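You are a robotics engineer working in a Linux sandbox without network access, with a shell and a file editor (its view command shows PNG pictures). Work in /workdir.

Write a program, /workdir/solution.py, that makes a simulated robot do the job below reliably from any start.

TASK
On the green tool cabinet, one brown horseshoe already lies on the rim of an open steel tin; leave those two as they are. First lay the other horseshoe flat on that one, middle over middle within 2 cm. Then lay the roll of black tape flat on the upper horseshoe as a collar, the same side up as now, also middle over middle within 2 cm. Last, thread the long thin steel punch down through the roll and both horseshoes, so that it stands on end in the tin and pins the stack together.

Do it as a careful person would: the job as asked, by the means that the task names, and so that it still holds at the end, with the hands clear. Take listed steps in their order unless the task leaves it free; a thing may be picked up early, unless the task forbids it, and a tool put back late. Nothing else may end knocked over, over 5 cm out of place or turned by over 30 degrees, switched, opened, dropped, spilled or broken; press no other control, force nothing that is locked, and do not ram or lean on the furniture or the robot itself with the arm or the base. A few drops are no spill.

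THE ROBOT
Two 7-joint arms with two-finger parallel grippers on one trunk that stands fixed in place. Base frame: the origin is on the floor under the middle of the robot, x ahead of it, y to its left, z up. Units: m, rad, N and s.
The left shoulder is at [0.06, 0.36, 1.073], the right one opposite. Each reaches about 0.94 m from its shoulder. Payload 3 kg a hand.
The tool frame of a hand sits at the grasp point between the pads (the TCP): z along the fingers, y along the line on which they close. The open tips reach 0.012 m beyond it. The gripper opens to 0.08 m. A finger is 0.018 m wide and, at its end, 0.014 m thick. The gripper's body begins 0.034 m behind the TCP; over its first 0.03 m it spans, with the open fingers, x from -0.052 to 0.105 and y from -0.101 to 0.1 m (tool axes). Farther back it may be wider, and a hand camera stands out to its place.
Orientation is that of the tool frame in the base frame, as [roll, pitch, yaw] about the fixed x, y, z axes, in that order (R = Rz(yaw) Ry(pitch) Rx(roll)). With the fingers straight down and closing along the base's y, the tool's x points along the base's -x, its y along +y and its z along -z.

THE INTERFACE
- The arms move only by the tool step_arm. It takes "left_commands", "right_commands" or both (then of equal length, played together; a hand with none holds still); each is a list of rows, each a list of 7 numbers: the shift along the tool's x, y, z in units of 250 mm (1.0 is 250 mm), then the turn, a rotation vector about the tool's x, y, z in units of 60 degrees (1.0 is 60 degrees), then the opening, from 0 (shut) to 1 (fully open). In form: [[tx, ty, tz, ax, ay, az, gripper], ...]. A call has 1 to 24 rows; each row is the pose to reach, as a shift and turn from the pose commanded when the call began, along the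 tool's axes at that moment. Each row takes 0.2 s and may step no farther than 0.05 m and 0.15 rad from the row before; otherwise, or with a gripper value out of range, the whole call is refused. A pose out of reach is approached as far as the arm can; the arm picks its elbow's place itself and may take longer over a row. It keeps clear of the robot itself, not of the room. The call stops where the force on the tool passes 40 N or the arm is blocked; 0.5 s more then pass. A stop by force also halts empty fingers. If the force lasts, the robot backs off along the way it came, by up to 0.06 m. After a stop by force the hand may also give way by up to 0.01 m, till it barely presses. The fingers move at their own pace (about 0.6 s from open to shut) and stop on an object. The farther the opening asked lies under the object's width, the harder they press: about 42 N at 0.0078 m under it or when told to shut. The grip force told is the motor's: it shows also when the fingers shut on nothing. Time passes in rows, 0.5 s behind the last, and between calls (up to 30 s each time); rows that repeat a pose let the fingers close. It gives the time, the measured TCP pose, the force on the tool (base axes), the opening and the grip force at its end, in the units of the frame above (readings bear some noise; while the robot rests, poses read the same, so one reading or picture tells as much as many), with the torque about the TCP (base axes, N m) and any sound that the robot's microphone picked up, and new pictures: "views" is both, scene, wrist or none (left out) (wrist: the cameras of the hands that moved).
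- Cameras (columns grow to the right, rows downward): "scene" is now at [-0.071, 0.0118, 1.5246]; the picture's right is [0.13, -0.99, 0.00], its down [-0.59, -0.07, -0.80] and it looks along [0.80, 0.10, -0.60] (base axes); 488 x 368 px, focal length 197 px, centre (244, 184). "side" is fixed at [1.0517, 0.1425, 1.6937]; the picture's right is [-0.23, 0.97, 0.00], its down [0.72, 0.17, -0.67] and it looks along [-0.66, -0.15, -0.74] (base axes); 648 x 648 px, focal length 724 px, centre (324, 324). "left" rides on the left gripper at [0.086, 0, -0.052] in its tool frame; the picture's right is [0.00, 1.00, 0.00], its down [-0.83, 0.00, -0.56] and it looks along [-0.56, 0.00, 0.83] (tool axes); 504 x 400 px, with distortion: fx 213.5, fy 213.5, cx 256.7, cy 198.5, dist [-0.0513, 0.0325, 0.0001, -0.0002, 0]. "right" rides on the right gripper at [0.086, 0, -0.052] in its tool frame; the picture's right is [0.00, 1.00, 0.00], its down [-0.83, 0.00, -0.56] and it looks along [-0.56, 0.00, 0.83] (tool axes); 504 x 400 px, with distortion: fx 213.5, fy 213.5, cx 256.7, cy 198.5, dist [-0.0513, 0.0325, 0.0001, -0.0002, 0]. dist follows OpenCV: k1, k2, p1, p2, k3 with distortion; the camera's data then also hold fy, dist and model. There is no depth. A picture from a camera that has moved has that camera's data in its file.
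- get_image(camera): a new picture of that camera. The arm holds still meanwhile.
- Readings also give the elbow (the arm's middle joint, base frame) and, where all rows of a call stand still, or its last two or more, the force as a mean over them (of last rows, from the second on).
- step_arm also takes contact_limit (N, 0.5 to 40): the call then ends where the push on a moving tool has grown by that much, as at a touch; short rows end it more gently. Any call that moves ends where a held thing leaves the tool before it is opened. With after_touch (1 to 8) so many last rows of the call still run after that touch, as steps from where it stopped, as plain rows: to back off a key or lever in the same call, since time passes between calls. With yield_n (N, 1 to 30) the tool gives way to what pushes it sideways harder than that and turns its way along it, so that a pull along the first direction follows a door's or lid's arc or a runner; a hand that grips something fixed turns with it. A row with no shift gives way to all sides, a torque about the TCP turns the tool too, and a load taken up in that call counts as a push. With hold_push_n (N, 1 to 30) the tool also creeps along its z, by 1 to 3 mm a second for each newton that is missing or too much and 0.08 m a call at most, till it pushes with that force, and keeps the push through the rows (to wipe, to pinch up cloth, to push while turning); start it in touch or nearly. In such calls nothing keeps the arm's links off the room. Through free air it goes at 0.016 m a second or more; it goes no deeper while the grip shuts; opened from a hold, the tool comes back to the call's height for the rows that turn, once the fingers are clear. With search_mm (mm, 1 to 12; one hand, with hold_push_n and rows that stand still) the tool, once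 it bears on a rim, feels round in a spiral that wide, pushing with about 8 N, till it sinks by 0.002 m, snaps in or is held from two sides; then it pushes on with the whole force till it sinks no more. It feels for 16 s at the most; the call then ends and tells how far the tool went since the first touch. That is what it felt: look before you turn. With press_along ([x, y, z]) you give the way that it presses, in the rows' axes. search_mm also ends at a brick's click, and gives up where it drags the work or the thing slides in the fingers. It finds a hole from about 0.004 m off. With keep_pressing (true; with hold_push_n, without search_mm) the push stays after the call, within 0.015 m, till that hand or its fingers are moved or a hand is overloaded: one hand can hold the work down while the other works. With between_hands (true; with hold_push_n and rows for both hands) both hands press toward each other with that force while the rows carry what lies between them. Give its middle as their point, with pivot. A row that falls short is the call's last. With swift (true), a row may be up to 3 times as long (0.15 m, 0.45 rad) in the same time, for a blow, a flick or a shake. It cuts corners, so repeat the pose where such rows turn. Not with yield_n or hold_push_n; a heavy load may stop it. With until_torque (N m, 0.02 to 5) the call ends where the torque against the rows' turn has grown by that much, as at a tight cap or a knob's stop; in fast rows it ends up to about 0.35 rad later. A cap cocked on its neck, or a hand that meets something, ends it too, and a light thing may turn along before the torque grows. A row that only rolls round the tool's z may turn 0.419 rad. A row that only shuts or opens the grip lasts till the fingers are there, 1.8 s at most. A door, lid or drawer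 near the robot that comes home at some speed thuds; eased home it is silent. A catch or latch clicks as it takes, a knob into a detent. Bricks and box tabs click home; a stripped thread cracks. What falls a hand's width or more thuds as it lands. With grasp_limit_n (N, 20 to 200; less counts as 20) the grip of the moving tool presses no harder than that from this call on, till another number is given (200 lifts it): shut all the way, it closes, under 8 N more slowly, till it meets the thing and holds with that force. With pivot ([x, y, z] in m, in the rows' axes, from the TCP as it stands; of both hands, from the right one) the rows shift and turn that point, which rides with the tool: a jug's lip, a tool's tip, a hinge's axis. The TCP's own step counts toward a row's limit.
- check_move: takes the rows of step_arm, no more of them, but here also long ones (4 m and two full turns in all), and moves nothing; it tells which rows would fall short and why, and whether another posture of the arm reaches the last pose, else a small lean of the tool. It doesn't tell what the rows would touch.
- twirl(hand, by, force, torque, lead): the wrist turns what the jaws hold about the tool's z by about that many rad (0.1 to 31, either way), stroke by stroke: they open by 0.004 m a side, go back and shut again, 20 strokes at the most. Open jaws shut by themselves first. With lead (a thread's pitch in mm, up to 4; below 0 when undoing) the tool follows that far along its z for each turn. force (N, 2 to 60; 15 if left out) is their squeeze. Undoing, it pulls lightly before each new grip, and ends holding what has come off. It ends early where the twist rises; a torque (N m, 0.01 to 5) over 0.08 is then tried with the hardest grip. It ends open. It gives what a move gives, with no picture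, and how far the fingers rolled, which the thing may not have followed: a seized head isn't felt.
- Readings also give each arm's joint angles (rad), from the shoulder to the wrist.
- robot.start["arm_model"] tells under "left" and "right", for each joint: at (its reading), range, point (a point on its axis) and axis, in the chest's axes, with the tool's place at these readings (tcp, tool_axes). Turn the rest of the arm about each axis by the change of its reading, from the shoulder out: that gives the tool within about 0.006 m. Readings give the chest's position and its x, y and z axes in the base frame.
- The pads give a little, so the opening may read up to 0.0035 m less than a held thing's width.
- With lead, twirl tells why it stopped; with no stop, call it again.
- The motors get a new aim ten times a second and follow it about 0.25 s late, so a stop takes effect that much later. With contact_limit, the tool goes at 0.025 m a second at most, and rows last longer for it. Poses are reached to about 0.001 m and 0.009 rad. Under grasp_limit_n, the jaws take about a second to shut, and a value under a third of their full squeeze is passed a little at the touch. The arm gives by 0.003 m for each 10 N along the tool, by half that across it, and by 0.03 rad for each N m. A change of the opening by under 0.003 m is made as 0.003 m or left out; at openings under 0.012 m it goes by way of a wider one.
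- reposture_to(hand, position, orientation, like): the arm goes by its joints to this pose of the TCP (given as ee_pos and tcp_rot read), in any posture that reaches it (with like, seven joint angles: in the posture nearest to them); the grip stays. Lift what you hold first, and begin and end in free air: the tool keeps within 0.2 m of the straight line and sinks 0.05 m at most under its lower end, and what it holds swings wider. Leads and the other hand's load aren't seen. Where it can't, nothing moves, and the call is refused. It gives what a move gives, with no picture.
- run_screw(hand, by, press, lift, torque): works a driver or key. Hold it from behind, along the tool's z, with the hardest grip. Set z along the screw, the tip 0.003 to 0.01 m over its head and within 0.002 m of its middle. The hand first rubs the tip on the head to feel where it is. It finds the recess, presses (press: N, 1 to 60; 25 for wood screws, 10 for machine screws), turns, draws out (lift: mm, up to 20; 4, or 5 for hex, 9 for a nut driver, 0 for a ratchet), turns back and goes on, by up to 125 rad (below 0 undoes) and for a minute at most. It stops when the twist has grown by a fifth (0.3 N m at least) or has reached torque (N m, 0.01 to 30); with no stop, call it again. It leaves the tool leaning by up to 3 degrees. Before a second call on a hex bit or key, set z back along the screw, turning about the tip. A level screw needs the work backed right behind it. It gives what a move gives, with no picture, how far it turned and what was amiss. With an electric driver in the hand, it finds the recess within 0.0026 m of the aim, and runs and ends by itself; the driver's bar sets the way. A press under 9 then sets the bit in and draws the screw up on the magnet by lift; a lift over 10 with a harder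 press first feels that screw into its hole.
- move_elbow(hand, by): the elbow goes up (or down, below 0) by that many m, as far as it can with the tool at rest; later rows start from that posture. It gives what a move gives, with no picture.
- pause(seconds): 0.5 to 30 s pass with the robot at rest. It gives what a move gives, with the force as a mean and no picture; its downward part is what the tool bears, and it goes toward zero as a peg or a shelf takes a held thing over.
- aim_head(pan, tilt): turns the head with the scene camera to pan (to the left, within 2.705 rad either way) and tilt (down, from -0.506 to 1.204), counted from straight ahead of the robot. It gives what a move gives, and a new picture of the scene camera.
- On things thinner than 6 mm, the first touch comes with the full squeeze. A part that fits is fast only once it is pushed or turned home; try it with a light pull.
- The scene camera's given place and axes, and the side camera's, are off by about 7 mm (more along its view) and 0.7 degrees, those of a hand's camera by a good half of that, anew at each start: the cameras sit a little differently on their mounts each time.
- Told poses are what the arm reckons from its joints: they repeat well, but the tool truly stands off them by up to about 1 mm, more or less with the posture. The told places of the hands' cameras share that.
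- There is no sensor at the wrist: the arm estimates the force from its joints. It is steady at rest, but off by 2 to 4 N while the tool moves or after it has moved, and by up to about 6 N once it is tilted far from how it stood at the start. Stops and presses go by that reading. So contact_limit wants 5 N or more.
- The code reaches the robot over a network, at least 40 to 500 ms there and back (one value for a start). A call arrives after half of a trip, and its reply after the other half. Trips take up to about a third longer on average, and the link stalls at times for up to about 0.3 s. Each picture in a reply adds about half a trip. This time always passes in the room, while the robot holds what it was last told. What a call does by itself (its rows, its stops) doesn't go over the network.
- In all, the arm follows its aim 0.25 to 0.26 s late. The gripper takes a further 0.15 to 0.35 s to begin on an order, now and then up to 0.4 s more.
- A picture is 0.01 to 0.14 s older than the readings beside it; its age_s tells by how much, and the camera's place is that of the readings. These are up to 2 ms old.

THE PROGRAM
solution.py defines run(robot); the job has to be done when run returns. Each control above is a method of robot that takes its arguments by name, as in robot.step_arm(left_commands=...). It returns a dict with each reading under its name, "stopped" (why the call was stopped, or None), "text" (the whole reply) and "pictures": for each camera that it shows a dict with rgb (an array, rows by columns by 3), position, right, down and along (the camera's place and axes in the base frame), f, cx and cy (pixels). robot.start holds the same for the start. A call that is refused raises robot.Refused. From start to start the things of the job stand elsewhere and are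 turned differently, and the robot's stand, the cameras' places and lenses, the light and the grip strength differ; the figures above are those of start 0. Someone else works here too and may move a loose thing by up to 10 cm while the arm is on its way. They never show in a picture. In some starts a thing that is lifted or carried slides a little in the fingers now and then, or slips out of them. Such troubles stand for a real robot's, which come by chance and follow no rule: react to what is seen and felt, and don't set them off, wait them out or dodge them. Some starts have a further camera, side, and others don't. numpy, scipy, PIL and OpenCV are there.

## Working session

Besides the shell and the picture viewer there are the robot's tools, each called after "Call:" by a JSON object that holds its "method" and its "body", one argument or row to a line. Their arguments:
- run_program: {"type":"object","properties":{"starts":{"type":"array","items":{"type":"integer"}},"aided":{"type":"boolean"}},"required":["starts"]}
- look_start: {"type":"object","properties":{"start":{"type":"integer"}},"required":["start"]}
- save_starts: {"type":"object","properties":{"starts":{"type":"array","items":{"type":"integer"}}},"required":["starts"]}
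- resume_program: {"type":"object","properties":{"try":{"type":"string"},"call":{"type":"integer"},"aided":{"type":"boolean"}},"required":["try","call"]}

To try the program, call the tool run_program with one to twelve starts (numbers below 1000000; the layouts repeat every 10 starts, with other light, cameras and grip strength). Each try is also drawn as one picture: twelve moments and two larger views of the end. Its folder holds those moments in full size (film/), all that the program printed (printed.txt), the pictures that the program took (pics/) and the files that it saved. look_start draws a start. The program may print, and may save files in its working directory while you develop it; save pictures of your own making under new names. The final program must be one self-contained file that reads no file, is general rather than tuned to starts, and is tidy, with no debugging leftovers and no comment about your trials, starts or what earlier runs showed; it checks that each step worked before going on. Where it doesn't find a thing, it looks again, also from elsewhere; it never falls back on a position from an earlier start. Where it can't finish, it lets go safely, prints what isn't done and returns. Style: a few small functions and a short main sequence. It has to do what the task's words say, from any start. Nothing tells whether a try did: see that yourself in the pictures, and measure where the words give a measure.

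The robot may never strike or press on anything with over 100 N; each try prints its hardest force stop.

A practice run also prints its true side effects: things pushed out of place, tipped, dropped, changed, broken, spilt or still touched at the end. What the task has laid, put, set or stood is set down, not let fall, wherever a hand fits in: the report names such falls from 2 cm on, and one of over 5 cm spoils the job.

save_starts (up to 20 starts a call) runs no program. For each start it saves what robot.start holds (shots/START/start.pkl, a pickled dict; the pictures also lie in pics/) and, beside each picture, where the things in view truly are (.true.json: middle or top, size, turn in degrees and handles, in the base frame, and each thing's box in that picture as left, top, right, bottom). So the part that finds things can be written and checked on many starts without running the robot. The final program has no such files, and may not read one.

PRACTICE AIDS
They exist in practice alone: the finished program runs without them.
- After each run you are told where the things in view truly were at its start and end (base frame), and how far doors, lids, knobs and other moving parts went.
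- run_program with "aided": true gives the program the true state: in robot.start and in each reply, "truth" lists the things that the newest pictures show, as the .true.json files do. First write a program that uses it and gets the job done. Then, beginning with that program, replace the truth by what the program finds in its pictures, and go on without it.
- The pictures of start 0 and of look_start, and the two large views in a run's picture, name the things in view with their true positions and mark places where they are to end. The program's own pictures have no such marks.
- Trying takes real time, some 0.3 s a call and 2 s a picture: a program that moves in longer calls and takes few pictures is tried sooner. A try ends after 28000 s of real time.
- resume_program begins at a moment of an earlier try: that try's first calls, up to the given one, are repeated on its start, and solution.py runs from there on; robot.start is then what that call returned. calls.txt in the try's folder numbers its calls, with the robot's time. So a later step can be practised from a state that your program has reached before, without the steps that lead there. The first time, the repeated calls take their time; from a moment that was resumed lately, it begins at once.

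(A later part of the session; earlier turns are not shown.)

```bash
cd /workdir; sed -n 560,720p main.py; cat debug.py; cat harness.py; cat summ.py
```

```text
    first, second = (calibrate(bench, arm, guess) for arm in bench.arms)
    base = pose((first[:3, 3] + second[:3, 3]) / 2 - 0.0015 * UP, yaw=heading(second[:3, 0]))
    bench.survey()
    tray = search(bench.views, TRAY, strewn(raised(base, -TIN_HEIGHT - SHOE_HEIGHT), [*TRAY_HALF, 0], 200000), TRAY.spread)
    require(confirmed(bench.views, TRAY, tray, 0.35), "the cabinet's rim is not to be seen")
    bench.tray, bench.middle = tray, tray[:3, 3]
    bench.note(SHOE, base, "base")
    bench.posts["measure"] = find_measure(bench)


def search_stack(bench, views, model, height):
    """The best match for a level ring at a height over the base, wherever the tin stands now."""
    return search(views, model, strewn(raised(bench.places["base"], height), [0.11, 0.11, 0], 15000), model.spread)


def search_mat(bench, views, model, count):
    return search(views, model, strewn(raised(bench.tray, model.height), [*TRAY_HALF, 0], count), model.spread)


def find_loose(bench, views, model):
    """A ring that lies on the mat, or has fallen and leans on something with its lowest point on the mat; or None."""
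    count = 400000
    lean = RANDOM.uniform(rad(8), rad(60), (count, 1))
    steps = np.c_[(0.058 * np.sin(lean) + model.height * np.cos(lean)) * UP, lean * level(RANDOM.uniform(0, 2 * np.pi, count))]
    leaning = search(views, model, strewn(bench.tray, [*(TRAY_HALF - 0.04), 0], count) @ poses(steps), model.spread + ASKEW)
    frame = settled(views, model, search_mat(bench, views, model, 50000), leaning)
    return frame if confirmed(views, model, frame, 0.68) else None


def find_roll(bench):
    views = bench.views
    guesses = search_stack(bench, views, ROLL, SHOE_HEIGHT + ROLL_HEIGHT), search_mat(bench, views, ROLL, 50000)
    frame = settled(views, ROLL, max(guesses, key=lambda guess: merit(views, ROLL, guess)))
    if merit(views, ROLL, frame) > 0.27:
        return frame
    return find_loose(bench, [view.masked(bench.solids(bench.tops("base"))) for view in views], ROLL)


def find_shoe(bench):
    """The other shoe, on the mat or on the base; or None. Where the base lies bare, it is followed, too."""
    views = [view.masked(bench.solids(bench.tops("roll"))) for view in bench.views]
    single, pair = search_stack(bench, views, SHOE, 0), search_stack(bench, views, SHOE_PAIR, SHOE_HEIGHT)
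    expected = bench.on_stack(bench.places["horseshoe"])
    stacked = merit(views, SHOE_PAIR, pair) > (0.7 if expected else 1) * merit(views, SHOE, single)
    top = bench.solids(posts(SHOE, pair if stacked else single), 2 * SHOE_HEIGHT)
    shoe = find_loose(bench, [view.masked(top) for view in views], SHOE)
    if shoe is None:
        return pair if stacked and confirmed(views, SHOE_PAIR, pair, 0.5) else None
    if confirmed(views, SHOE, single, 0.7) and apart(single, bench.places["base"]) > 0.005:
        bench.note(SHOE, single, "base")
    return shoe


def within_lip(bench, punch):
    """A lying punch, shifted along itself where an end would lie beyond the lip."""
    head, tip = np.minimum(bench.inside(carry(punch, np.outer([PUNCH_X[0], PUNCH_X[-1]], AHEAD))), 0)
    return punch @ pose(np.clip(tip - head, -0.025, 0.025) * AHEAD)


def find_lying_punch(bench):
    corners = carry(bench.tray, np.array([[1, 1, 0], [-1, 1, 0], [-1, -1, 0], [1, -1, 0]]) * [*TRAY_HALF, 0])
    border = np.vstack(np.linspace(corners, np.roll(corners, -1, axis=0), 12, axis=1))
    solids = bench.solids(bench.tops("base", "horseshoe", "roll", "measure"))
    views = [view.masked(solids, [border, border + (LIP + 0.002) * UP]) for view in bench.views]
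    punch = search_mat(bench, views, PUNCH, 250000)
    if not confirmed(views, PUNCH, punch, 0.7):
        return None
    views += bench.closeups  # they tell the tip from the head more surely
    return within_lip(bench, max(punch, punch @ pose(yaw=np.pi),
                                 key=lambda frame: sum(merit([view], PUNCH, fit([view], PUNCH, frame)) for view in views)))


def pierced(view, roll):
    """Whether something sticks out of the roll, so that it cuts a gap into the bright ring of the core."""
    roll = fit([view], ROLL, roll)
    contrast = view.contrasts(ROLL, view.eye(roll), 0.001)(roll[None])[0, :36]
    contrast = contrast[np.isfinite(contrast)]
    return len(contrast) > 18 and contrast.min() < 0.2 * np.median(contrast)


def inspect(bench):
    """Look where each thing is now. Returns the things that are not yet in their places, in their order."""
    bench.survey()
    bench.note(ROLL, find_roll(bench))
    covered = bench.on_stack(bench.places["roll"]) and bench.on_stack(bench.places["horseshoe"])
    if not covered:
        bench.note(SHOE, find_shoe(bench))
    bench.note(PUNCH, find_lying_punch(bench))
    base, shoe, roll = (bench.places[name] for name in ("base", "horseshoe", "roll"))
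    if covered and sum([bench.threaded, bench.places["punch"] is None, *(pierced(view, roll) for view in bench.views)]) >= 3:
        require(norm(offset(shoe, roll)) < 0.02, "the roll has been pushed off the middle")
        return []
    for number, (ring, below) in enumerate(((shoe, base), (roll, shoe))):
        if not (bench.on_stack(ring) and norm(offset(below, ring)) < 0.012 and tilt(ring) < rad(6)):
            return [SHOE, ROLL, PUNCH][number:]
    return [PUNCH]


# ---------------------------------------------------------------- picking up and holding

def grip_sites(model):
    """Where a thing can be gripped: a point, the run of its wall and a cost. A shoe sits firmest every 40 degrees from its toe."""
    if model is PUNCH:
        return [(x * AHEAD + 0.0055 * UP, 0, 10 * abs(x)) for x in np.linspace(-0.06, 0.06, 7)]
    if model is ROLL:
        return [(level(angle) * (CORE_INNER + ROLL_OUTER) / 2 - 0.016 * UP, angle + np.pi / 2, 0) for angle in rad(np.arange(0, 360, 10))]
    wall = (SHOE_OUTER + SHOE_INNER) / 2
    return [(level(angle) * wall + 0.0055 * UP, heading(level(angle) / wall) + np.pi / 2, abs(angle) / 4 + 0.8 * abs(np.sin(4.5 * angle)))
            for angle in rad(np.arange(-120, 121, 10))]


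def carrying_plans(bench, model, goals):
    """Ways to grip a thing from above and lay it at one of the goals: cost, arm, grip and the tool's frame at the goal."""
    for (point, run, cost), side, lean, arm in product(grip_sites(model), (0, np.pi), rad([0, -28, 28]), bench.arms):
        local = pose(point + 0.006 * abs(lean) * UP, np.pi, lean, run + side)
        grip = bench.places[model.name] @ local
        room, strain = bench.room(grip, model.name), arm.strain(raised(grip, 0.06))
        if room > 0.001 and strain < 1:
            yaw = arm.coordinates(grip)[5]
            options = [(extra + 4 * arm.strain(raised(goal @ local, 0.04)) ** 2 + 0.6 * abs(arm.coordinates(goal @ local)[5] - yaw),
                        goal @ local) for goal, extra in goals]
            extra, place = min(options, key=lambda option: option[0])
            room = min(room, bench.room(raised(place, 0.014), model.name))
            extra += 3 * abs(lean) + 4 * strain ** 2 + 100 * max(0.015 - room, 0) + 2 * norm(grip[:3, 3] - arm.shoulder)
            yield cost + extra, arm, grip, [place]


def choose(bench, plans):
    """The cheapest plan that its arm can carry out; after setbacks other ones get a chance."""
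    plans = sorted(plans, key=lambda plan: plan[0] + 0.3 * bench.setbacks * RANDOM.random())
    for _, arm, grip, waypoints in plans[:40]:
        bench.park(bench.other(arm))
        if arm.reaches(arm.lifted(grip, bench.safe), grip, *waypoints[::len(waypoints) // 4 + 1], waypoints[-1]):
            return arm, grip, waypoints
    raise Trouble("no hand can get at it")


def follow(bench, arm, model, frame):
    """Where the approaching hand sees a thing. The punch is followed only sideways, as its tip is out of sight."""
    views = [arm.look()]
    if model is PUNCH:
        bench.closeups = bench.closeups[-1:] + views
        seen, least, limit = fit(views, model, frame, model.spread * [0, 1, 1, 1, 1, 1]), 0.45, 0.008
    else:
        seen, least, limit = settled(views, model, fit(views, model, frame)), 0.55, 0.02
    require(confirmed(views, model, seen, least) and apart(seen, frame) < limit, "it has moved")
    return seen


def pick(bench, arm, model, grip):
    """Approach a thing, following it by eye, and shut the fingers on it. Returns its frame in the tool's."""
    frame = bench.places[model.name]
    held = inv(grip) @ frame
    arm.opening = AJAR
    arm.travel(raised(grip, 0.1), bench.safe)
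    frame = follow(bench, arm, model, frame)
    arm.move(frame @ inv(held) @ pose((-0.045 if model is ROLL else -0.03) * UP), step=0.03)
    frame = follow(bench, arm, model, frame)
    grip = frame @ inv(held)
    require(not arm.run([grip @ pose(-0.003 * UP)], 0.005, contact_limit=8), "something is in the way")
    arm.run([grip], 0.001, contact_limit=5)


# ================= development logging only
import json as _json, time as _time, sys as _sys, traceback as _tb
_LOG = open('log.txt', 'w', buffering=1); _META = open('meta.jsonl', 'w', buffering=1)
_T = {'truth': [], 'last': {}, 'bench': None}
def _log(*a): print(*a, file=_LOG)
def _v(F): return None if F is None else np.r_[F[:3, 3] * 1000, np.degrees(Rotation.from_matrix(F[:3, :3]).as_euler('xyz'))].round(1).tolist()
def _callers():
    f = _sys._getframe(2); out = []
    while f and len(out) < 8:
        if not f.f_code.co_name.startswith(('_', '<')): out.append(f.f_code.co_name)
        f = f.f_back
    return '<'.join(o for o in out if o not in ('run', 'persist'))[:60]
class _Spy:
    def __init__(s, robot): s.robot = robot; s.start = robot.start; s.Refused = robot.Refused; s.n = 0; s.last = dict(robot.start)
    def __getattr__(s, name):
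        def _call(**kw):
            s.n += 1
            try: r = getattr(s.robot, name)(**kw)
            except Exception as e:
                _log(s.n, name, 'REFUSED', str(e)[:300]); raise
            h = kw.get('camera') or kw.get('hand') or ('left' if 'left_commands' in kw else 'right')
            who = _callers()
            if name == 'check_move': _log(s.n, h[0], 'check', r['text'][:200].replace('\n', ' ')); return r
            out = r; s.last.update(r); r = dict(s.last)
            _log(s.n, h[0], who, r['clock'], r[h + '_ee_pos'], r[h + '_tcp_rot'], 'F', r[h + '_wrist_force'], 'w', r[h + '_width'], 'q', r[h + '_joint angles'], ('STOP ' + r['stopped'][:120]) if r['stopped'] else '')
            extra = [l for l in r['text'].split('\n') if not l.startswith(('left_', 'right_', 'clock', 'chest', 'head', 'stopped', 'left joints allow', 'right joints allow'))]
            if extra and name != 'get_image': _log('      EXTRA', extra)
            if name == 'get_image':
                b = _T['bench']
                _META.write(_json.dumps(dict(n=s.n, side=h, tag=who, truth=r.get('truth', []), width=r[h + '_width'],
                    tools={k: pose(r[k + '_ee_pos'], *r[k + '_tcp_rot']).tolist() for k in ('left', 'right')},
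                    cal={a.side: a.correction.tolist() for a in b.arms} if b else None)) + '\n')
            for x in r.get('truth', []):
                if 'size' not in x or 'drawer' in x['name']: continue
                v = np.r_[x['centre'], x['yaw'] / 1000, x['tilt'] / 1000]; L = _T['last'].setdefault(x['name'], [])
                if not any(np.abs(o - v).max() <= .0015 for o in L):
                    tool = pose(r[h + '_ee_pos'], *r[h + '_tcp_rot'])
                    _log('        T', x['name'], x['centre'], x['yaw'], x['tilt'], ('inhand %s' % (carry(inv(tool), x['centre']) * 1000).round(1)) if .008 < r[h + '_width'] < .027 else ''); L.append(v); _k = 2 if x['name'] == 'horseshoe' else 1
                    while len(L) > _k: L.pop(0 if _k == 1 else int(np.argmin([np.abs(o - v)[:3].max() if abs(o[2] - v[2]) < .003 or abs(o[2] - 1.024) > .003 else 9 for o in L[:-1]])))
            return out
        return _call
def _wrap(name, show):
    old = globals()[name]
    def _new(*a, **k):
        t = _time.process_time(); r = old(*a, **k); _log('   *', name, show(r, *a, **k), 'cpu %.1f' % (_time.process_time() - t)); return r
    globals()[name] = _new
def _w(F): return None if F is None else np.r_[F[:3, 3] * 1000, np.degrees([tilt(F), heading(F[:3, 0])])].round().astype(int).tolist()
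_wrap('confirmed', lambda r, views, model, frame, least: (model.name, 'yes' if r else 'NO', _w(frame), [round(float(v.shows(model, frame)), 2) for v in views], round(float(merit(views, model, frame)), 3)))
_wrap('hand_eye', lambda r, *a: (_v(r[0]), _v(r[1])))
_wrap('inspect', lambda r, bench: ([m.name for m in r], {k: _w(f) for k, f in bench.places.items()}))
_wrap('drift', lambda r, *a: (r[:3, 3] * 1000).round(1).tolist())
_wrap('ring_in_hand', lambda r, bench, arm, model, held: (model.name, _v(r), 'dz %.1f' % (1000 * (r[2, 3] - held[2, 3]))))
_wrap('punch_in_hand', lambda r, bench, arm, held, *a: (_v(r), 'KEPT' if r is held else ''))
_wrap('choose', lambda r, *a: (r[0].side, _v(r[1]), _v(r[2][-1])))
_old_recover = recover
def recover(bench, arm):
    e = _sys.exc_info()[1]
    if e is not _T.get('e'): _log('TROUBLE', e, [f.name for f in _tb.extract_tb(_sys.exc_info()[2]) if f.name not in ('_new', 'require')][1:])
    _T['e'] = e
    return _old_recover(bench, arm)
_old_init = Bench.__init__
def _init(s, robot): _old_init(s, robot); _T['bench'] = s
Bench.__init__ = _init
_old_run = run
def run(robot): _old_run(_Spy(robot))

# ================= development only: let go of a carried thing at a random moment
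class _Dropper:
    def __init__(s, robot):
        s.robot, s.start, s.Refused = robot, robot.start, robot.Refused
        g = np.random.default_rng(int(robot.start['pictures']['left']['rgb'].sum()))
        s.what = _WHAT[g.integers(len(_WHAT))]; s.left = int(g.integers(*_ROWS[s.what])); s.done = False
        _log('DROPPLAN', s.what, s.left)
    def __getattr__(s, name): return getattr(s.robot, name)
    def step_arm(s, **kw):
        key = 'left_commands' if 'left_commands' in kw else 'right_commands'; rows = kw[key]
        f = _sys._getframe(); model = None; names = []
        while f:
            names.append(f.f_code.co_name)
            if f.f_code.co_name in ('lay', 'thread'): model = f.f_locals['model'].name
            f = f.f_back
        if s.done or model != s.what or rows[0][6] != 0 or 'pick' in names or 'set_down' in names: return s.robot.step_arm(**kw)
        if s.left >= len(rows):
            s.left -= len(rows); return s.robot.step_arm(**kw)
        s.done = True
        s.robot.step_arm(**{key: rows[:s.left + 1]})
        r = s.robot.step_arm(**{key: [[0] * 6 + [.42]] * 4})
        r = s.robot.step_arm(**{key: [[0] * 6 + [0]] * 3}); _log('DROPPED', s.what)
        return r
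_WHAT = ['horseshoe', 'horseshoe', 'punch']
_ROWS = {'horseshoe': (12, 18), 'roll': (7, 24), 'punch': (14, 52)}
def run(robot): _old_run(_Spy(_Dropper(robot)))
"""one-line verdicts from the logs of runs"""
import sys,glob,re,json,numpy as np
for r in [r for a in sys.argv[1:] for r in sorted(glob.glob('runs/'+a),key=lambda r:int(r.split('start')[1]))]:
    L=open(r+'/log.txt').read().split('\n'); M=[json.loads(l) for l in open(r+'/meta.jsonl')]
    T={}
    for m in M:
        for n in ('horseshoe','duct tape','hot punch','offcut tin'):
            t=sorted([t for t in m['truth'] if t['name']==n],key=lambda t:t['centre'][2])
            if len(t)==(2 if n=='horseshoe' else 1): T[n]=t
    ring=lambda t: np.array(t['centre'][:2])-.0065*np.array([-np.sin(np.radians(t['yaw'])),np.cos(np.radians(t['yaw']))])
    lo,up=T['horseshoe']; roll=T['duct tape'][0]; p=T['hot punch'][0]; d=lambda a,b:1000*np.linalg.norm(np.subtract(a[:2],b[:2]))
    ev=[]; n=0
    for l in L:
        if re.match(r'\d+ ',l): n=int(l.split()[0])
        if l.startswith('TROUBLE'): ev.append('%d:%s@%s'%(n,l[8:l.index('[')].strip()[:26],'/'.join(eval(l[l.index('['):])[:2])))

        if '* drift' in l and re.search(r'[1-9]',l.split('cpu')[0]): ev.append('%d:drift'%n)
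        if 'REFUSED' in l: ev.append('%d:REFUSED'%n)
        if l.startswith('DROPPED'): ev.append('%d:DROP-%s'%(n,l[8:]))
    arms=''.join(l.split("'")[1][0] for l in L if '* choose' in l)
    print(r[5:],open(r+'/printed.txt').read().strip()[:8],arms,'shoe %.0f/%.0f z%.3f roll %.0f z%.3f punch %.0f z%.3f lean %d'%(d(ring(lo),ring(up)),d(lo['centre'],up['centre']),up['centre'][2],d(roll['centre'],ring(up)),roll['centre'][2],d(p['centre'],T['offcut tin'][0]['centre']),p['centre'][2],p['tilt']),*ev)
```

```bash
cd /workdir; cat main.py debug.py > solution.py; python -c "import ast;ast.parse(open('solution.py').read())"; ls runs | tail -3
```

```text
012_start64
012_start65
012_start74
```

Call:
{"method": "run_program", "body": {
  "starts": [42,45,62,65,74,25,41,53,64,66,67,68],
  "aided": true
}}

```text
start 42: the program ran to its end; ended at 233 s after 108 calls; force stops 0; side effects: none; picture: runs/013_start42/film.png
truly, at the start (base frame, m): horseshoe middle [0.479, -0.176, 0.964], turned 43.0 degrees; horseshoe middle [0.634, -0.043, 1.024], turned -96.0 degrees; duct tape middle [0.642, 0.285, 0.984], turned -124.0 degrees; hot punch middle [0.505, 0.08, 0.968], turned -90.0 degrees; offcut tin middle [0.626, -0.042, 0.99], turned -96.0 degrees; tape measure middle [0.769, -0.14, 0.993], turned -90.0 degrees; top tool cabinet drawer middle [0.531, 0.08, 0.872], slid to 0.0 (shut 0.0, open 0.375)
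truly, at the end (base frame, m): horseshoe middle [0.626, -0.036, 1.032], turned 15.0 degrees; horseshoe middle [0.634, -0.043, 1.024], turned -96.0 degrees; duct tape middle [0.63, -0.043, 1.06], turned -128.0 degrees; hot punch middle [0.653, -0.034, 1.057], turned -43.0 degrees; offcut tin middle [0.626, -0.042, 0.99], turned -96.0 degrees; tape measure middle [0.769, -0.14, 0.993], turned -90.0 degrees
truly, parts that move: top tool cabinet drawer slides from 0 (shut) to 375 (open) mm: 0 at the start, 0 to 0 on the way, 0 at the end; second tool cabinet drawer slides from 0 (shut) to 375 (open) mm: 0 at the start, 0 to 0 on the way, 0 at the end; third tool cabinet drawer slides from 0 (shut) to 375 (open) mm: 0 at the start, 0 to 0 on the way, 0 at the end; fourth tool cabinet drawer slides from 0 (shut) to 375 (open) mm: 0 at the start, 0 to 0 on the way, 0 at the end
Done: the horseshoes and the roll are stacked, and the punch stands in the tin.

start 45: the program ran to its end; ended at 252 s after 128 calls; force stops 0; side effects: none; picture: runs/013_start45/film.png
truly, at the start (base frame, m): horseshoe middle [0.705, -0.229, 0.964], turned -8.0 degrees; horseshoe middle [0.744, -0.012, 1.024], turned 172.0 degrees; duct tape middle [0.78, 0.151, 0.984], turned 28.0 degrees; hot punch middle [0.555, -0.02, 0.968], turned -90.0 degrees; offcut tin middle [0.745, -0.004, 0.99], turned 172.0 degrees; tape measure middle [0.819, -0.24, 0.993], turned -90.0 degrees
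truly, at the end (base frame, m): horseshoe middle [0.74, -0.003, 1.032], turned 73.0 degrees; horseshoe middle [0.744, -0.012, 1.024], turned 172.0 degrees; duct tape middle [0.746, -0.003, 1.06], turned 36.0 degrees; hot punch middle [0.766, -0.016, 1.057], turned 87.0 degrees; offcut tin middle [0.745, -0.004, 0.99], turned 172.0 degrees
truly, parts that move: top tool cabinet drawer slides from 0 (shut) to 375 (open) mm: 0 at the start, 0 to 0 on the way, 0 at the end; second tool cabinet drawer slides from 0 (shut) to 375 (open) mm: 0 at the start, 0 to 0 on the way, 0 at the end; third tool cabinet drawer slides from 0 (shut) to 375 (open) mm: 0 at the start, 0 to 0 on the way, 0 at the end; fourth tool cabinet drawer slides from 0 (shut) to 375 (open) mm: 0 at the start, 0 to 0 on the way, 0 at the end
Done: the horseshoes and the roll are stacked, and the punch stands in the tin.

start 62: the program ran to its end; ended at 263 s after 131 calls; force stops 0; side effects: none; picture: runs/013_start62/film.png
truly, at the start (base frame, m): horseshoe middle [0.479, -0.176, 0.964], turned 43.0 degrees; horseshoe middle [0.634, -0.043, 1.024], turned -96.0 degrees; duct tape middle [0.642, 0.285, 0.984], turned -124.0 degrees; hot punch middle [0.505, 0.08, 0.968], turned -90.0 degrees; offcut tin middle [0.626, -0.042, 0.99], turned -96.0 degrees; tape measure middle [0.769, -0.14, 0.993], turned -90.0 degrees
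truly, at the end (base frame, m): horseshoe middle [0.624, -0.035, 1.032], turned 16.0 degrees; horseshoe middle [0.634, -0.043, 1.024], turned -96.0 degrees; duct tape middle [0.628, -0.042, 1.06], turned -131.0 degrees; hot punch middle [0.65, -0.033, 1.057], turned -44.0 degrees; offcut tin middle [0.626, -0.042, 0.99], turned -96.0 degrees; tape measure middle [0.769, -0.14, 0.993], turned -90.0 degrees
truly, parts that move: top tool cabinet drawer slides from 0 (shut) to 375 (open) mm: 0 at the start, 0 to 0 on the way, 0 at the end; second tool cabinet drawer slides from 0 (shut) to 375 (open) mm: 0 at the start, 0 to 0 on the way, 0 at the end; third tool cabinet drawer slides from 0 (shut) to 375 (open) mm: 0 at the start, 0 to 0 on the way, 0 at the end; fourth tool cabinet drawer slides from 0 (shut) to 375 (open) mm: 0 at the start, 0 to 0 on the way, 0 at the end
Done: the horseshoes and the roll are stacked, and the punch stands in the tin.

start 65: the program ran to its end; ended at 267 s after 131 calls; force stops 0; side effects: none; picture: runs/013_start65/film.png
truly, at the start (base frame, m): horseshoe middle [0.705, -0.229, 0.964], turned -8.0 degrees; horseshoe middle [0.744, -0.012, 1.024], turned 172.0 degrees; duct tape middle [0.78, 0.151, 0.984], turned 28.0 degrees; hot punch middle [0.555, -0.02, 0.968], turned -90.0 degrees; offcut tin middle [0.745, -0.004, 0.99], turned 172.0 degrees; tape measure middle [0.819, -0.24, 0.993], turned -90.0 degrees
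truly, at the end (base frame, m): horseshoe middle [0.739, -0.004, 1.032], turned 73.0 degrees; horseshoe middle [0.744, -0.012, 1.024], turned 172.0 degrees; duct tape middle [0.745, -0.009, 1.06], turned 20.0 degrees; hot punch middle [0.766, -0.02, 1.057], turned 86.0 degrees; offcut tin middle [0.745, -0.004, 0.99], turned 172.0 degrees
truly, parts that move: top tool cabinet drawer slides from 0 (shut) to 375 (open) mm: 0 at the start, 0 to 0 on the way, 0 at the end; second tool cabinet drawer slides from 0 (shut) to 375 (open) mm: 0 at the start, 0 to 0 on the way, 0 at the end; third tool cabinet drawer slides from 0 (shut) to 375 (open) mm: 0 at the start, 0 to 0 on the way, 0 at the end; fourth tool cabinet drawer slides from 0 (shut) to 375 (open) mm: 0 at the start, 0 to 0 on the way, 0 at the end
Done: the horseshoes and the roll are stacked, and the punch stands in the tin.

start 74: the program ran to its end; ended at 309 s after 146 calls; force stops 0; side effects: none; picture: runs/013_start74/film.png
truly, at the start (base frame, m): horseshoe middle [0.467, -0.159, 0.964], turned 106.0 degrees; horseshoe middle [0.687, 0.045, 1.024], turned -86.0 degrees; duct tape middle [0.479, 0.335, 0.984], turned 49.0 degrees; hot punch middle [0.505, 0.08, 0.968], turned -90.0 degrees; offcut tin middle [0.679, 0.044, 0.99], turned -86.0 degrees; tape measure middle [0.769, -0.14, 0.993], turned -90.0 degrees
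truly, at the end (base frame, m): horseshoe middle [0.679, 0.037, 1.032], turned 162.0 degrees; horseshoe middle [0.687, 0.044, 1.024], turned -86.0 degrees; duct tape middle [0.686, 0.045, 1.06], turned 55.0 degrees; hot punch middle [0.708, 0.057, 1.058], turned -33.0 degrees; offcut tin middle [0.679, 0.044, 0.99], turned -86.0 degrees; tape measure middle [0.769, -0.14, 0.993], turned -90.0 degrees
truly, parts that move: top tool cabinet drawer slides from 0 (shut) to 375 (open) mm: 0 at the start, 0 to 0 on the way, 0 at the end; second tool cabinet drawer slides from 0 (shut) to 375 (open) mm: 0 at the start, 0 to 0 on the way, 0 at the end; third tool cabinet drawer slides from 0 (shut) to 375 (open) mm: 0 at the start, 0 to 0 on the way, 0 at the end; fourth tool cabinet drawer slides from 0 (shut) to 375 (open) mm: 0 at the start, 0 to 0 on the way, 0 at the end
Done: the horseshoes and the roll are stacked, and the punch stands in the tin.

start 25: the program ran to its end; ended at 214 s after 108 calls; force stops 0; side effects: none; picture: runs/013_start25/film.png
truly, at the start (base frame, m): horseshoe middle [0.705, -0.229, 0.964], turned -8.0 degrees; horseshoe middle [0.744, -0.012, 1.024], turned 172.0 degrees; duct tape middle [0.78, 0.151, 0.984], turned 28.0 degrees; hot punch middle [0.555, -0.02, 0.968], turned -90.0 degrees; offcut tin middle [0.745, -0.004, 0.99], turned 172.0 degrees; tape measure middle [0.819, -0.24, 0.993], turned -90.0 degrees; top tool cabinet drawer middle [0.581, -0.02, 0.872], slid to 0.0 (shut 0.0, open 0.375)
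truly, at the end (base frame, m): horseshoe middle [0.739, -0.004, 1.032], turned 73.0 degrees; horseshoe middle [0.744, -0.012, 1.024], turned 172.0 degrees; duct tape middle [0.746, -0.009, 1.06], turned 22.0 degrees; hot punch middle [0.766, -0.02, 1.057], turned 85.0 degrees; offcut tin middle [0.745, -0.004, 0.99], turned 172.0 degrees
truly, parts that move: top tool cabinet drawer slides from 0 (shut) to 375 (open) mm: 0 at the start, 0 to 0 on the way, 0 at the end; second tool cabinet drawer slides from 0 (shut) to 375 (open) mm: 0 at the start, 0 to 0 on the way, 0 at the end; third tool cabinet drawer slides from 0 (shut) to 375 (open) mm: 0 at the start, 0 to 0 on the way, 0 at the end; fourth tool cabinet drawer slides from 0 (shut) to 375 (open) mm: 0 at the start, 0 to 0 on the way, 0 at the end
Done: the horseshoes and the roll are stacked, and the punch stands in the tin.

start 41: the program ran to its end; ended at 215 s after 108 calls; force stops 0; side effects: none; picture: runs/013_start41/film.png
truly, at the start (base frame, m): horseshoe middle [0.644, -0.228, 0.964], turned -70.0 degrees; horseshoe middle [0.735, 0.019, 1.024], turned 114.0 degrees; duct tape middle [0.79, 0.171, 0.984], turned -71.0 degrees; hot punch middle [0.555, 0.03, 0.968], turned -90.0 degrees; offcut tin middle [0.742, 0.022, 0.99], turned 114.0 degrees; tape measure middle [0.819, -0.19, 0.993], turned -90.0 degrees
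truly, at the end (base frame, m): horseshoe middle [0.739, 0.028, 1.032], turned 7.0 degrees; horseshoe middle [0.735, 0.019, 1.024], turned 114.0 degrees; duct tape middle [0.742, 0.023, 1.06], turned -71.0 degrees; hot punch middle [0.763, 0.035, 1.058], turned -33.0 degrees; offcut tin middle [0.742, 0.022, 0.99], turned 114.0 degrees
truly, parts that move: top tool cabinet drawer slides from 0 (shut) to 375 (open) mm: 0 at the start, 0 to 0 on the way, 0 at the end; second tool cabinet drawer slides from 0 (shut) to 375 (open) mm: 0 at the start, 0 to 0 on the way, 0 at the end; third tool cabinet drawer slides from 0 (shut) to 375 (open) mm: 0 at the start, 0 to 0 on the way, 0 at the end; fourth tool cabinet drawer slides from 0 (shut) to 375 (open) mm: 0 at the start, 0 to 0 on the way, 0 at the end
Done: the horseshoes and the roll are stacked, and the punch stands in the tin.

start 53: the program ran to its end; ended at 241 s after 108 calls; force stops 0; side effects: none; picture: runs/013_start53/film.png
truly, at the start (base frame, m): horseshoe middle [0.709, -0.171, 0.964], turned -15.0 degrees; horseshoe middle [0.734, 0.016, 1.024], turned 70.0 degrees; duct tape middle [0.812, 0.204, 0.984], turned 168.0 degrees; hot punch middle [0.555, 0.03, 0.968], turned -90.0 degrees; offcut tin middle [0.741, 0.013, 0.99], turned 70.0 degrees
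truly, at the end (base frame, m): horseshoe middle [0.741, 0.019, 1.032], turned -10.0 degrees; horseshoe middle [0.734, 0.016, 1.024], turned 70.0 degrees; duct tape middle [0.741, 0.012, 1.06], turned 168.0 degrees; hot punch middle [0.763, 0.023, 1.057], turned -33.0 degrees; offcut tin middle [0.741, 0.013, 0.99], turned 70.0 degrees
truly, parts that move: top tool cabinet drawer slides from 0 (shut) to 375 (open) mm: 0 at the start, 0 to 0 on the way, 0 at the end; second tool cabinet drawer slides from 0 (shut) to 375 (open) mm: 0 at the start, 0 to 0 on the way, 0 at the end; third tool cabinet drawer slides from 0 (shut) to 375 (open) mm: 0 at the start, 0 to 0 on the way, 0 at the end; fourth tool cabinet drawer slides from 0 (shut) to 375 (open) mm: 0 at the start, 0 to 0 on the way, 0 at the end
Done: the horseshoes and the roll are stacked, and the punch stands in the tin.

start 64: the program ran to its end; ended at 313 s after 139 calls; force stops 0; side effects: none; picture: runs/013_start64/film.png
truly, at the start (base frame, m): horseshoe middle [0.467, -0.159, 0.964], turned 106.0 degrees; horseshoe middle [0.687, 0.044, 1.024], turned -86.0 degrees; duct tape middle [0.479, 0.335, 0.984], turned 49.0 degrees; hot punch middle [0.505, 0.08, 0.968], turned -90.0 degrees; offcut tin middle [0.679, 0.044, 0.99], turned -86.0 degrees; tape measure middle [0.769, -0.14, 0.993], turned -90.0 degrees
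truly, at the end (base frame, m): horseshoe middle [0.678, 0.037, 1.032], turned 164.0 degrees; horseshoe middle [0.687, 0.044, 1.024], turned -86.0 degrees; duct tape middle [0.682, 0.043, 1.06], turned 28.0 degrees; hot punch middle [0.705, 0.05, 1.057], turned -32.0 degrees; offcut tin middle [0.679, 0.044, 0.99], turned -86.0 degrees; tape measure middle [0.769, -0.14, 0.993], turned -90.0 degrees
truly, parts that move: top tool cabinet drawer slides from 0 (shut) to 375 (open) mm: 0 at the start, 0 to 0 on the way, 0 at the end; second tool cabinet drawer slides from 0 (shut) to 375 (open) mm: 0 at the start, 0 to 0 on the way, 0 at the end; third tool cabinet drawer slides from 0 (shut) to 375 (open) mm: 0 at the start, 0 to 0 on the way, 0 at the end; fourth tool cabinet drawer slides from 0 (shut) to 375 (open) mm: 0 at the start, 0 to 0 on the way, 0 at the end
Done: the horseshoes and the roll are stacked, and the punch stands in the tin.

start 66: the program ran to its end; ended at 219 s after 108 calls; force stops 0; side effects: none; picture: runs/013_start66/film.png
truly, at the start (base frame, m): horseshoe middle [0.621, -0.152, 0.964], turned 123.0 degrees; horseshoe middle [0.7, 0.151, 1.024], turned -80.0 degrees; duct tape middle [0.476, 0.326, 0.984], turned -32.0 degrees; hot punch middle [0.505, 0.08, 0.968], turned -90.0 degrees; offcut tin middle [0.693, 0.15, 0.99], turned -80.0 degrees; tape measure middle [0.769, -0.14, 0.993], turned -90.0 degrees; top tool cabinet drawer middle [0.531, 0.08, 0.872], slid to 0.0 (shut 0.0, open 0.375)
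truly, at the end (base frame, m): horseshoe middle [0.694, 0.145, 1.032], turned 170.0 degrees; horseshoe middle [0.701, 0.151, 1.024], turned -80.0 degrees; duct tape middle [0.695, 0.149, 1.06], turned -30.0 degrees; hot punch middle [0.714, 0.164, 1.058], turned -25.0 degrees; offcut tin middle [0.693, 0.15, 0.99], turned -80.0 degrees; tape measure middle [0.769, -0.14, 0.993], turned -90.0 degrees
truly, parts that move: top tool cabinet drawer slides from 0 (shut) to 375 (open) mm: 0 at the start, 0 to 0 on the way, 0 at the end; second tool cabinet drawer slides from 0 (shut) to 375 (open) mm: 0 at the start, 0 to 0 on the way, 0 at the end; third tool cabinet drawer slides from 0 (shut) to 375 (open) mm: 0 at the start, 0 to 0 on the way, 0 at the end; fourth tool cabinet drawer slides from 0 (shut) to 375 (open) mm: 0 at the start, 0 to 0 on the way, 0 at the end
Done: the horseshoes and the roll are stacked, and the punch stands in the tin.

start 67: the program ran to its end; ended at 311 s after 134 calls; force stops 0; side effects: none; picture: runs/013_start67/film.png
truly, at the start (base frame, m): horseshoe middle [0.62, -0.192, 0.964], turned 103.0 degrees; horseshoe middle [0.733, 0.092, 1.024], turned 141.0 degrees; duct tape middle [0.62, 0.345, 0.984], turned 77.0 degrees; hot punch middle [0.555, 0.08, 0.968], turned -90.0 degrees; offcut tin middle [0.738, 0.098, 0.99], turned 141.0 degrees; top tool cabinet drawer middle [0.581, 0.08, 0.872], slid to 0.0 (shut 0.0, open 0.375)
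truly, at the end (base frame, m): horseshoe middle [0.729, 0.096, 1.032], turned 100.0 degrees; horseshoe middle [0.733, 0.092, 1.024], turned 141.0 degrees; duct tape middle [0.736, 0.096, 1.06], turned 69.0 degrees; hot punch middle [0.756, 0.112, 1.057], turned -28.0 degrees; offcut tin middle [0.738, 0.098, 0.99], turned 141.0 degrees
truly, parts that move: top tool cabinet drawer slides from 0 (shut) to 375 (open) mm: 0 at the start, 0 to 0 on the way, 0 at the end; second tool cabinet drawer slides from 0 (shut) to 375 (open) mm: 0 at the start, 0 to 0 on the way, 0 at the end; third tool cabinet drawer slides from 0 (shut) to 375 (open) mm: 0 at the start, 0 to 0 on the way, 0 at the end; fourth tool cabinet drawer slides from 0 (shut) to 375 (open) mm: 0 at the start, 0 to 0 on the way, 0 at the end
Done: the horseshoes and the roll are stacked, and the punch stands in the tin.

start 68: the program ran to its end; ended at 214 s after 108 calls; force stops 0; side effects: none; picture: runs/013_start68/film.png
truly, at the start (base frame, m): horseshoe middle [0.645, -0.127, 0.964], turned 161.0 degrees; horseshoe middle [0.679, 0.018, 1.024], turned 149.0 degrees; duct tape middle [0.697, 0.218, 0.984], turned 17.0 degrees; hot punch middle [0.505, 0.03, 0.968], turned -90.0 degrees; offcut tin middle [0.683, 0.025, 0.99], turned 149.0 degrees; tape measure middle [0.769, -0.19, 0.993], turned -90.0 degrees
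truly, at the end (base frame, m): horseshoe middle [0.679, 0.019, 1.032], turned 160.0 degrees; horseshoe middle [0.679, 0.018, 1.024], turned 149.0 degrees; duct tape middle [0.683, 0.025, 1.06], turned 17.0 degrees; hot punch middle [0.703, 0.036, 1.057], turned -35.0 degrees; offcut tin middle [0.683, 0.025, 0.99], turned 149.0 degrees; tape measure middle [0.769, -0.19, 0.993], turned -90.0 degrees
truly, parts that move: top tool cabinet drawer slides from 0 (shut) to 375 (open) mm: 0 at the start, 0 to 0 on the way, 0 at the end; second tool cabinet drawer slides from 0 (shut) to 375 (open) mm: 0 at the start, 0 to 0 on the way, 0 at the end; third tool cabinet drawer slides from 0 (shut) to 375 (open) mm: 0 at the start, 0 to 0 on the way, 0 at the end; fourth tool cabinet drawer slides from 0 (shut) to 375 (open) mm: 0 at the start, 0 to 0 on the way, 0 at the end
Done: the horseshoes and the roll are stacked, and the punch stands in the tin.
```

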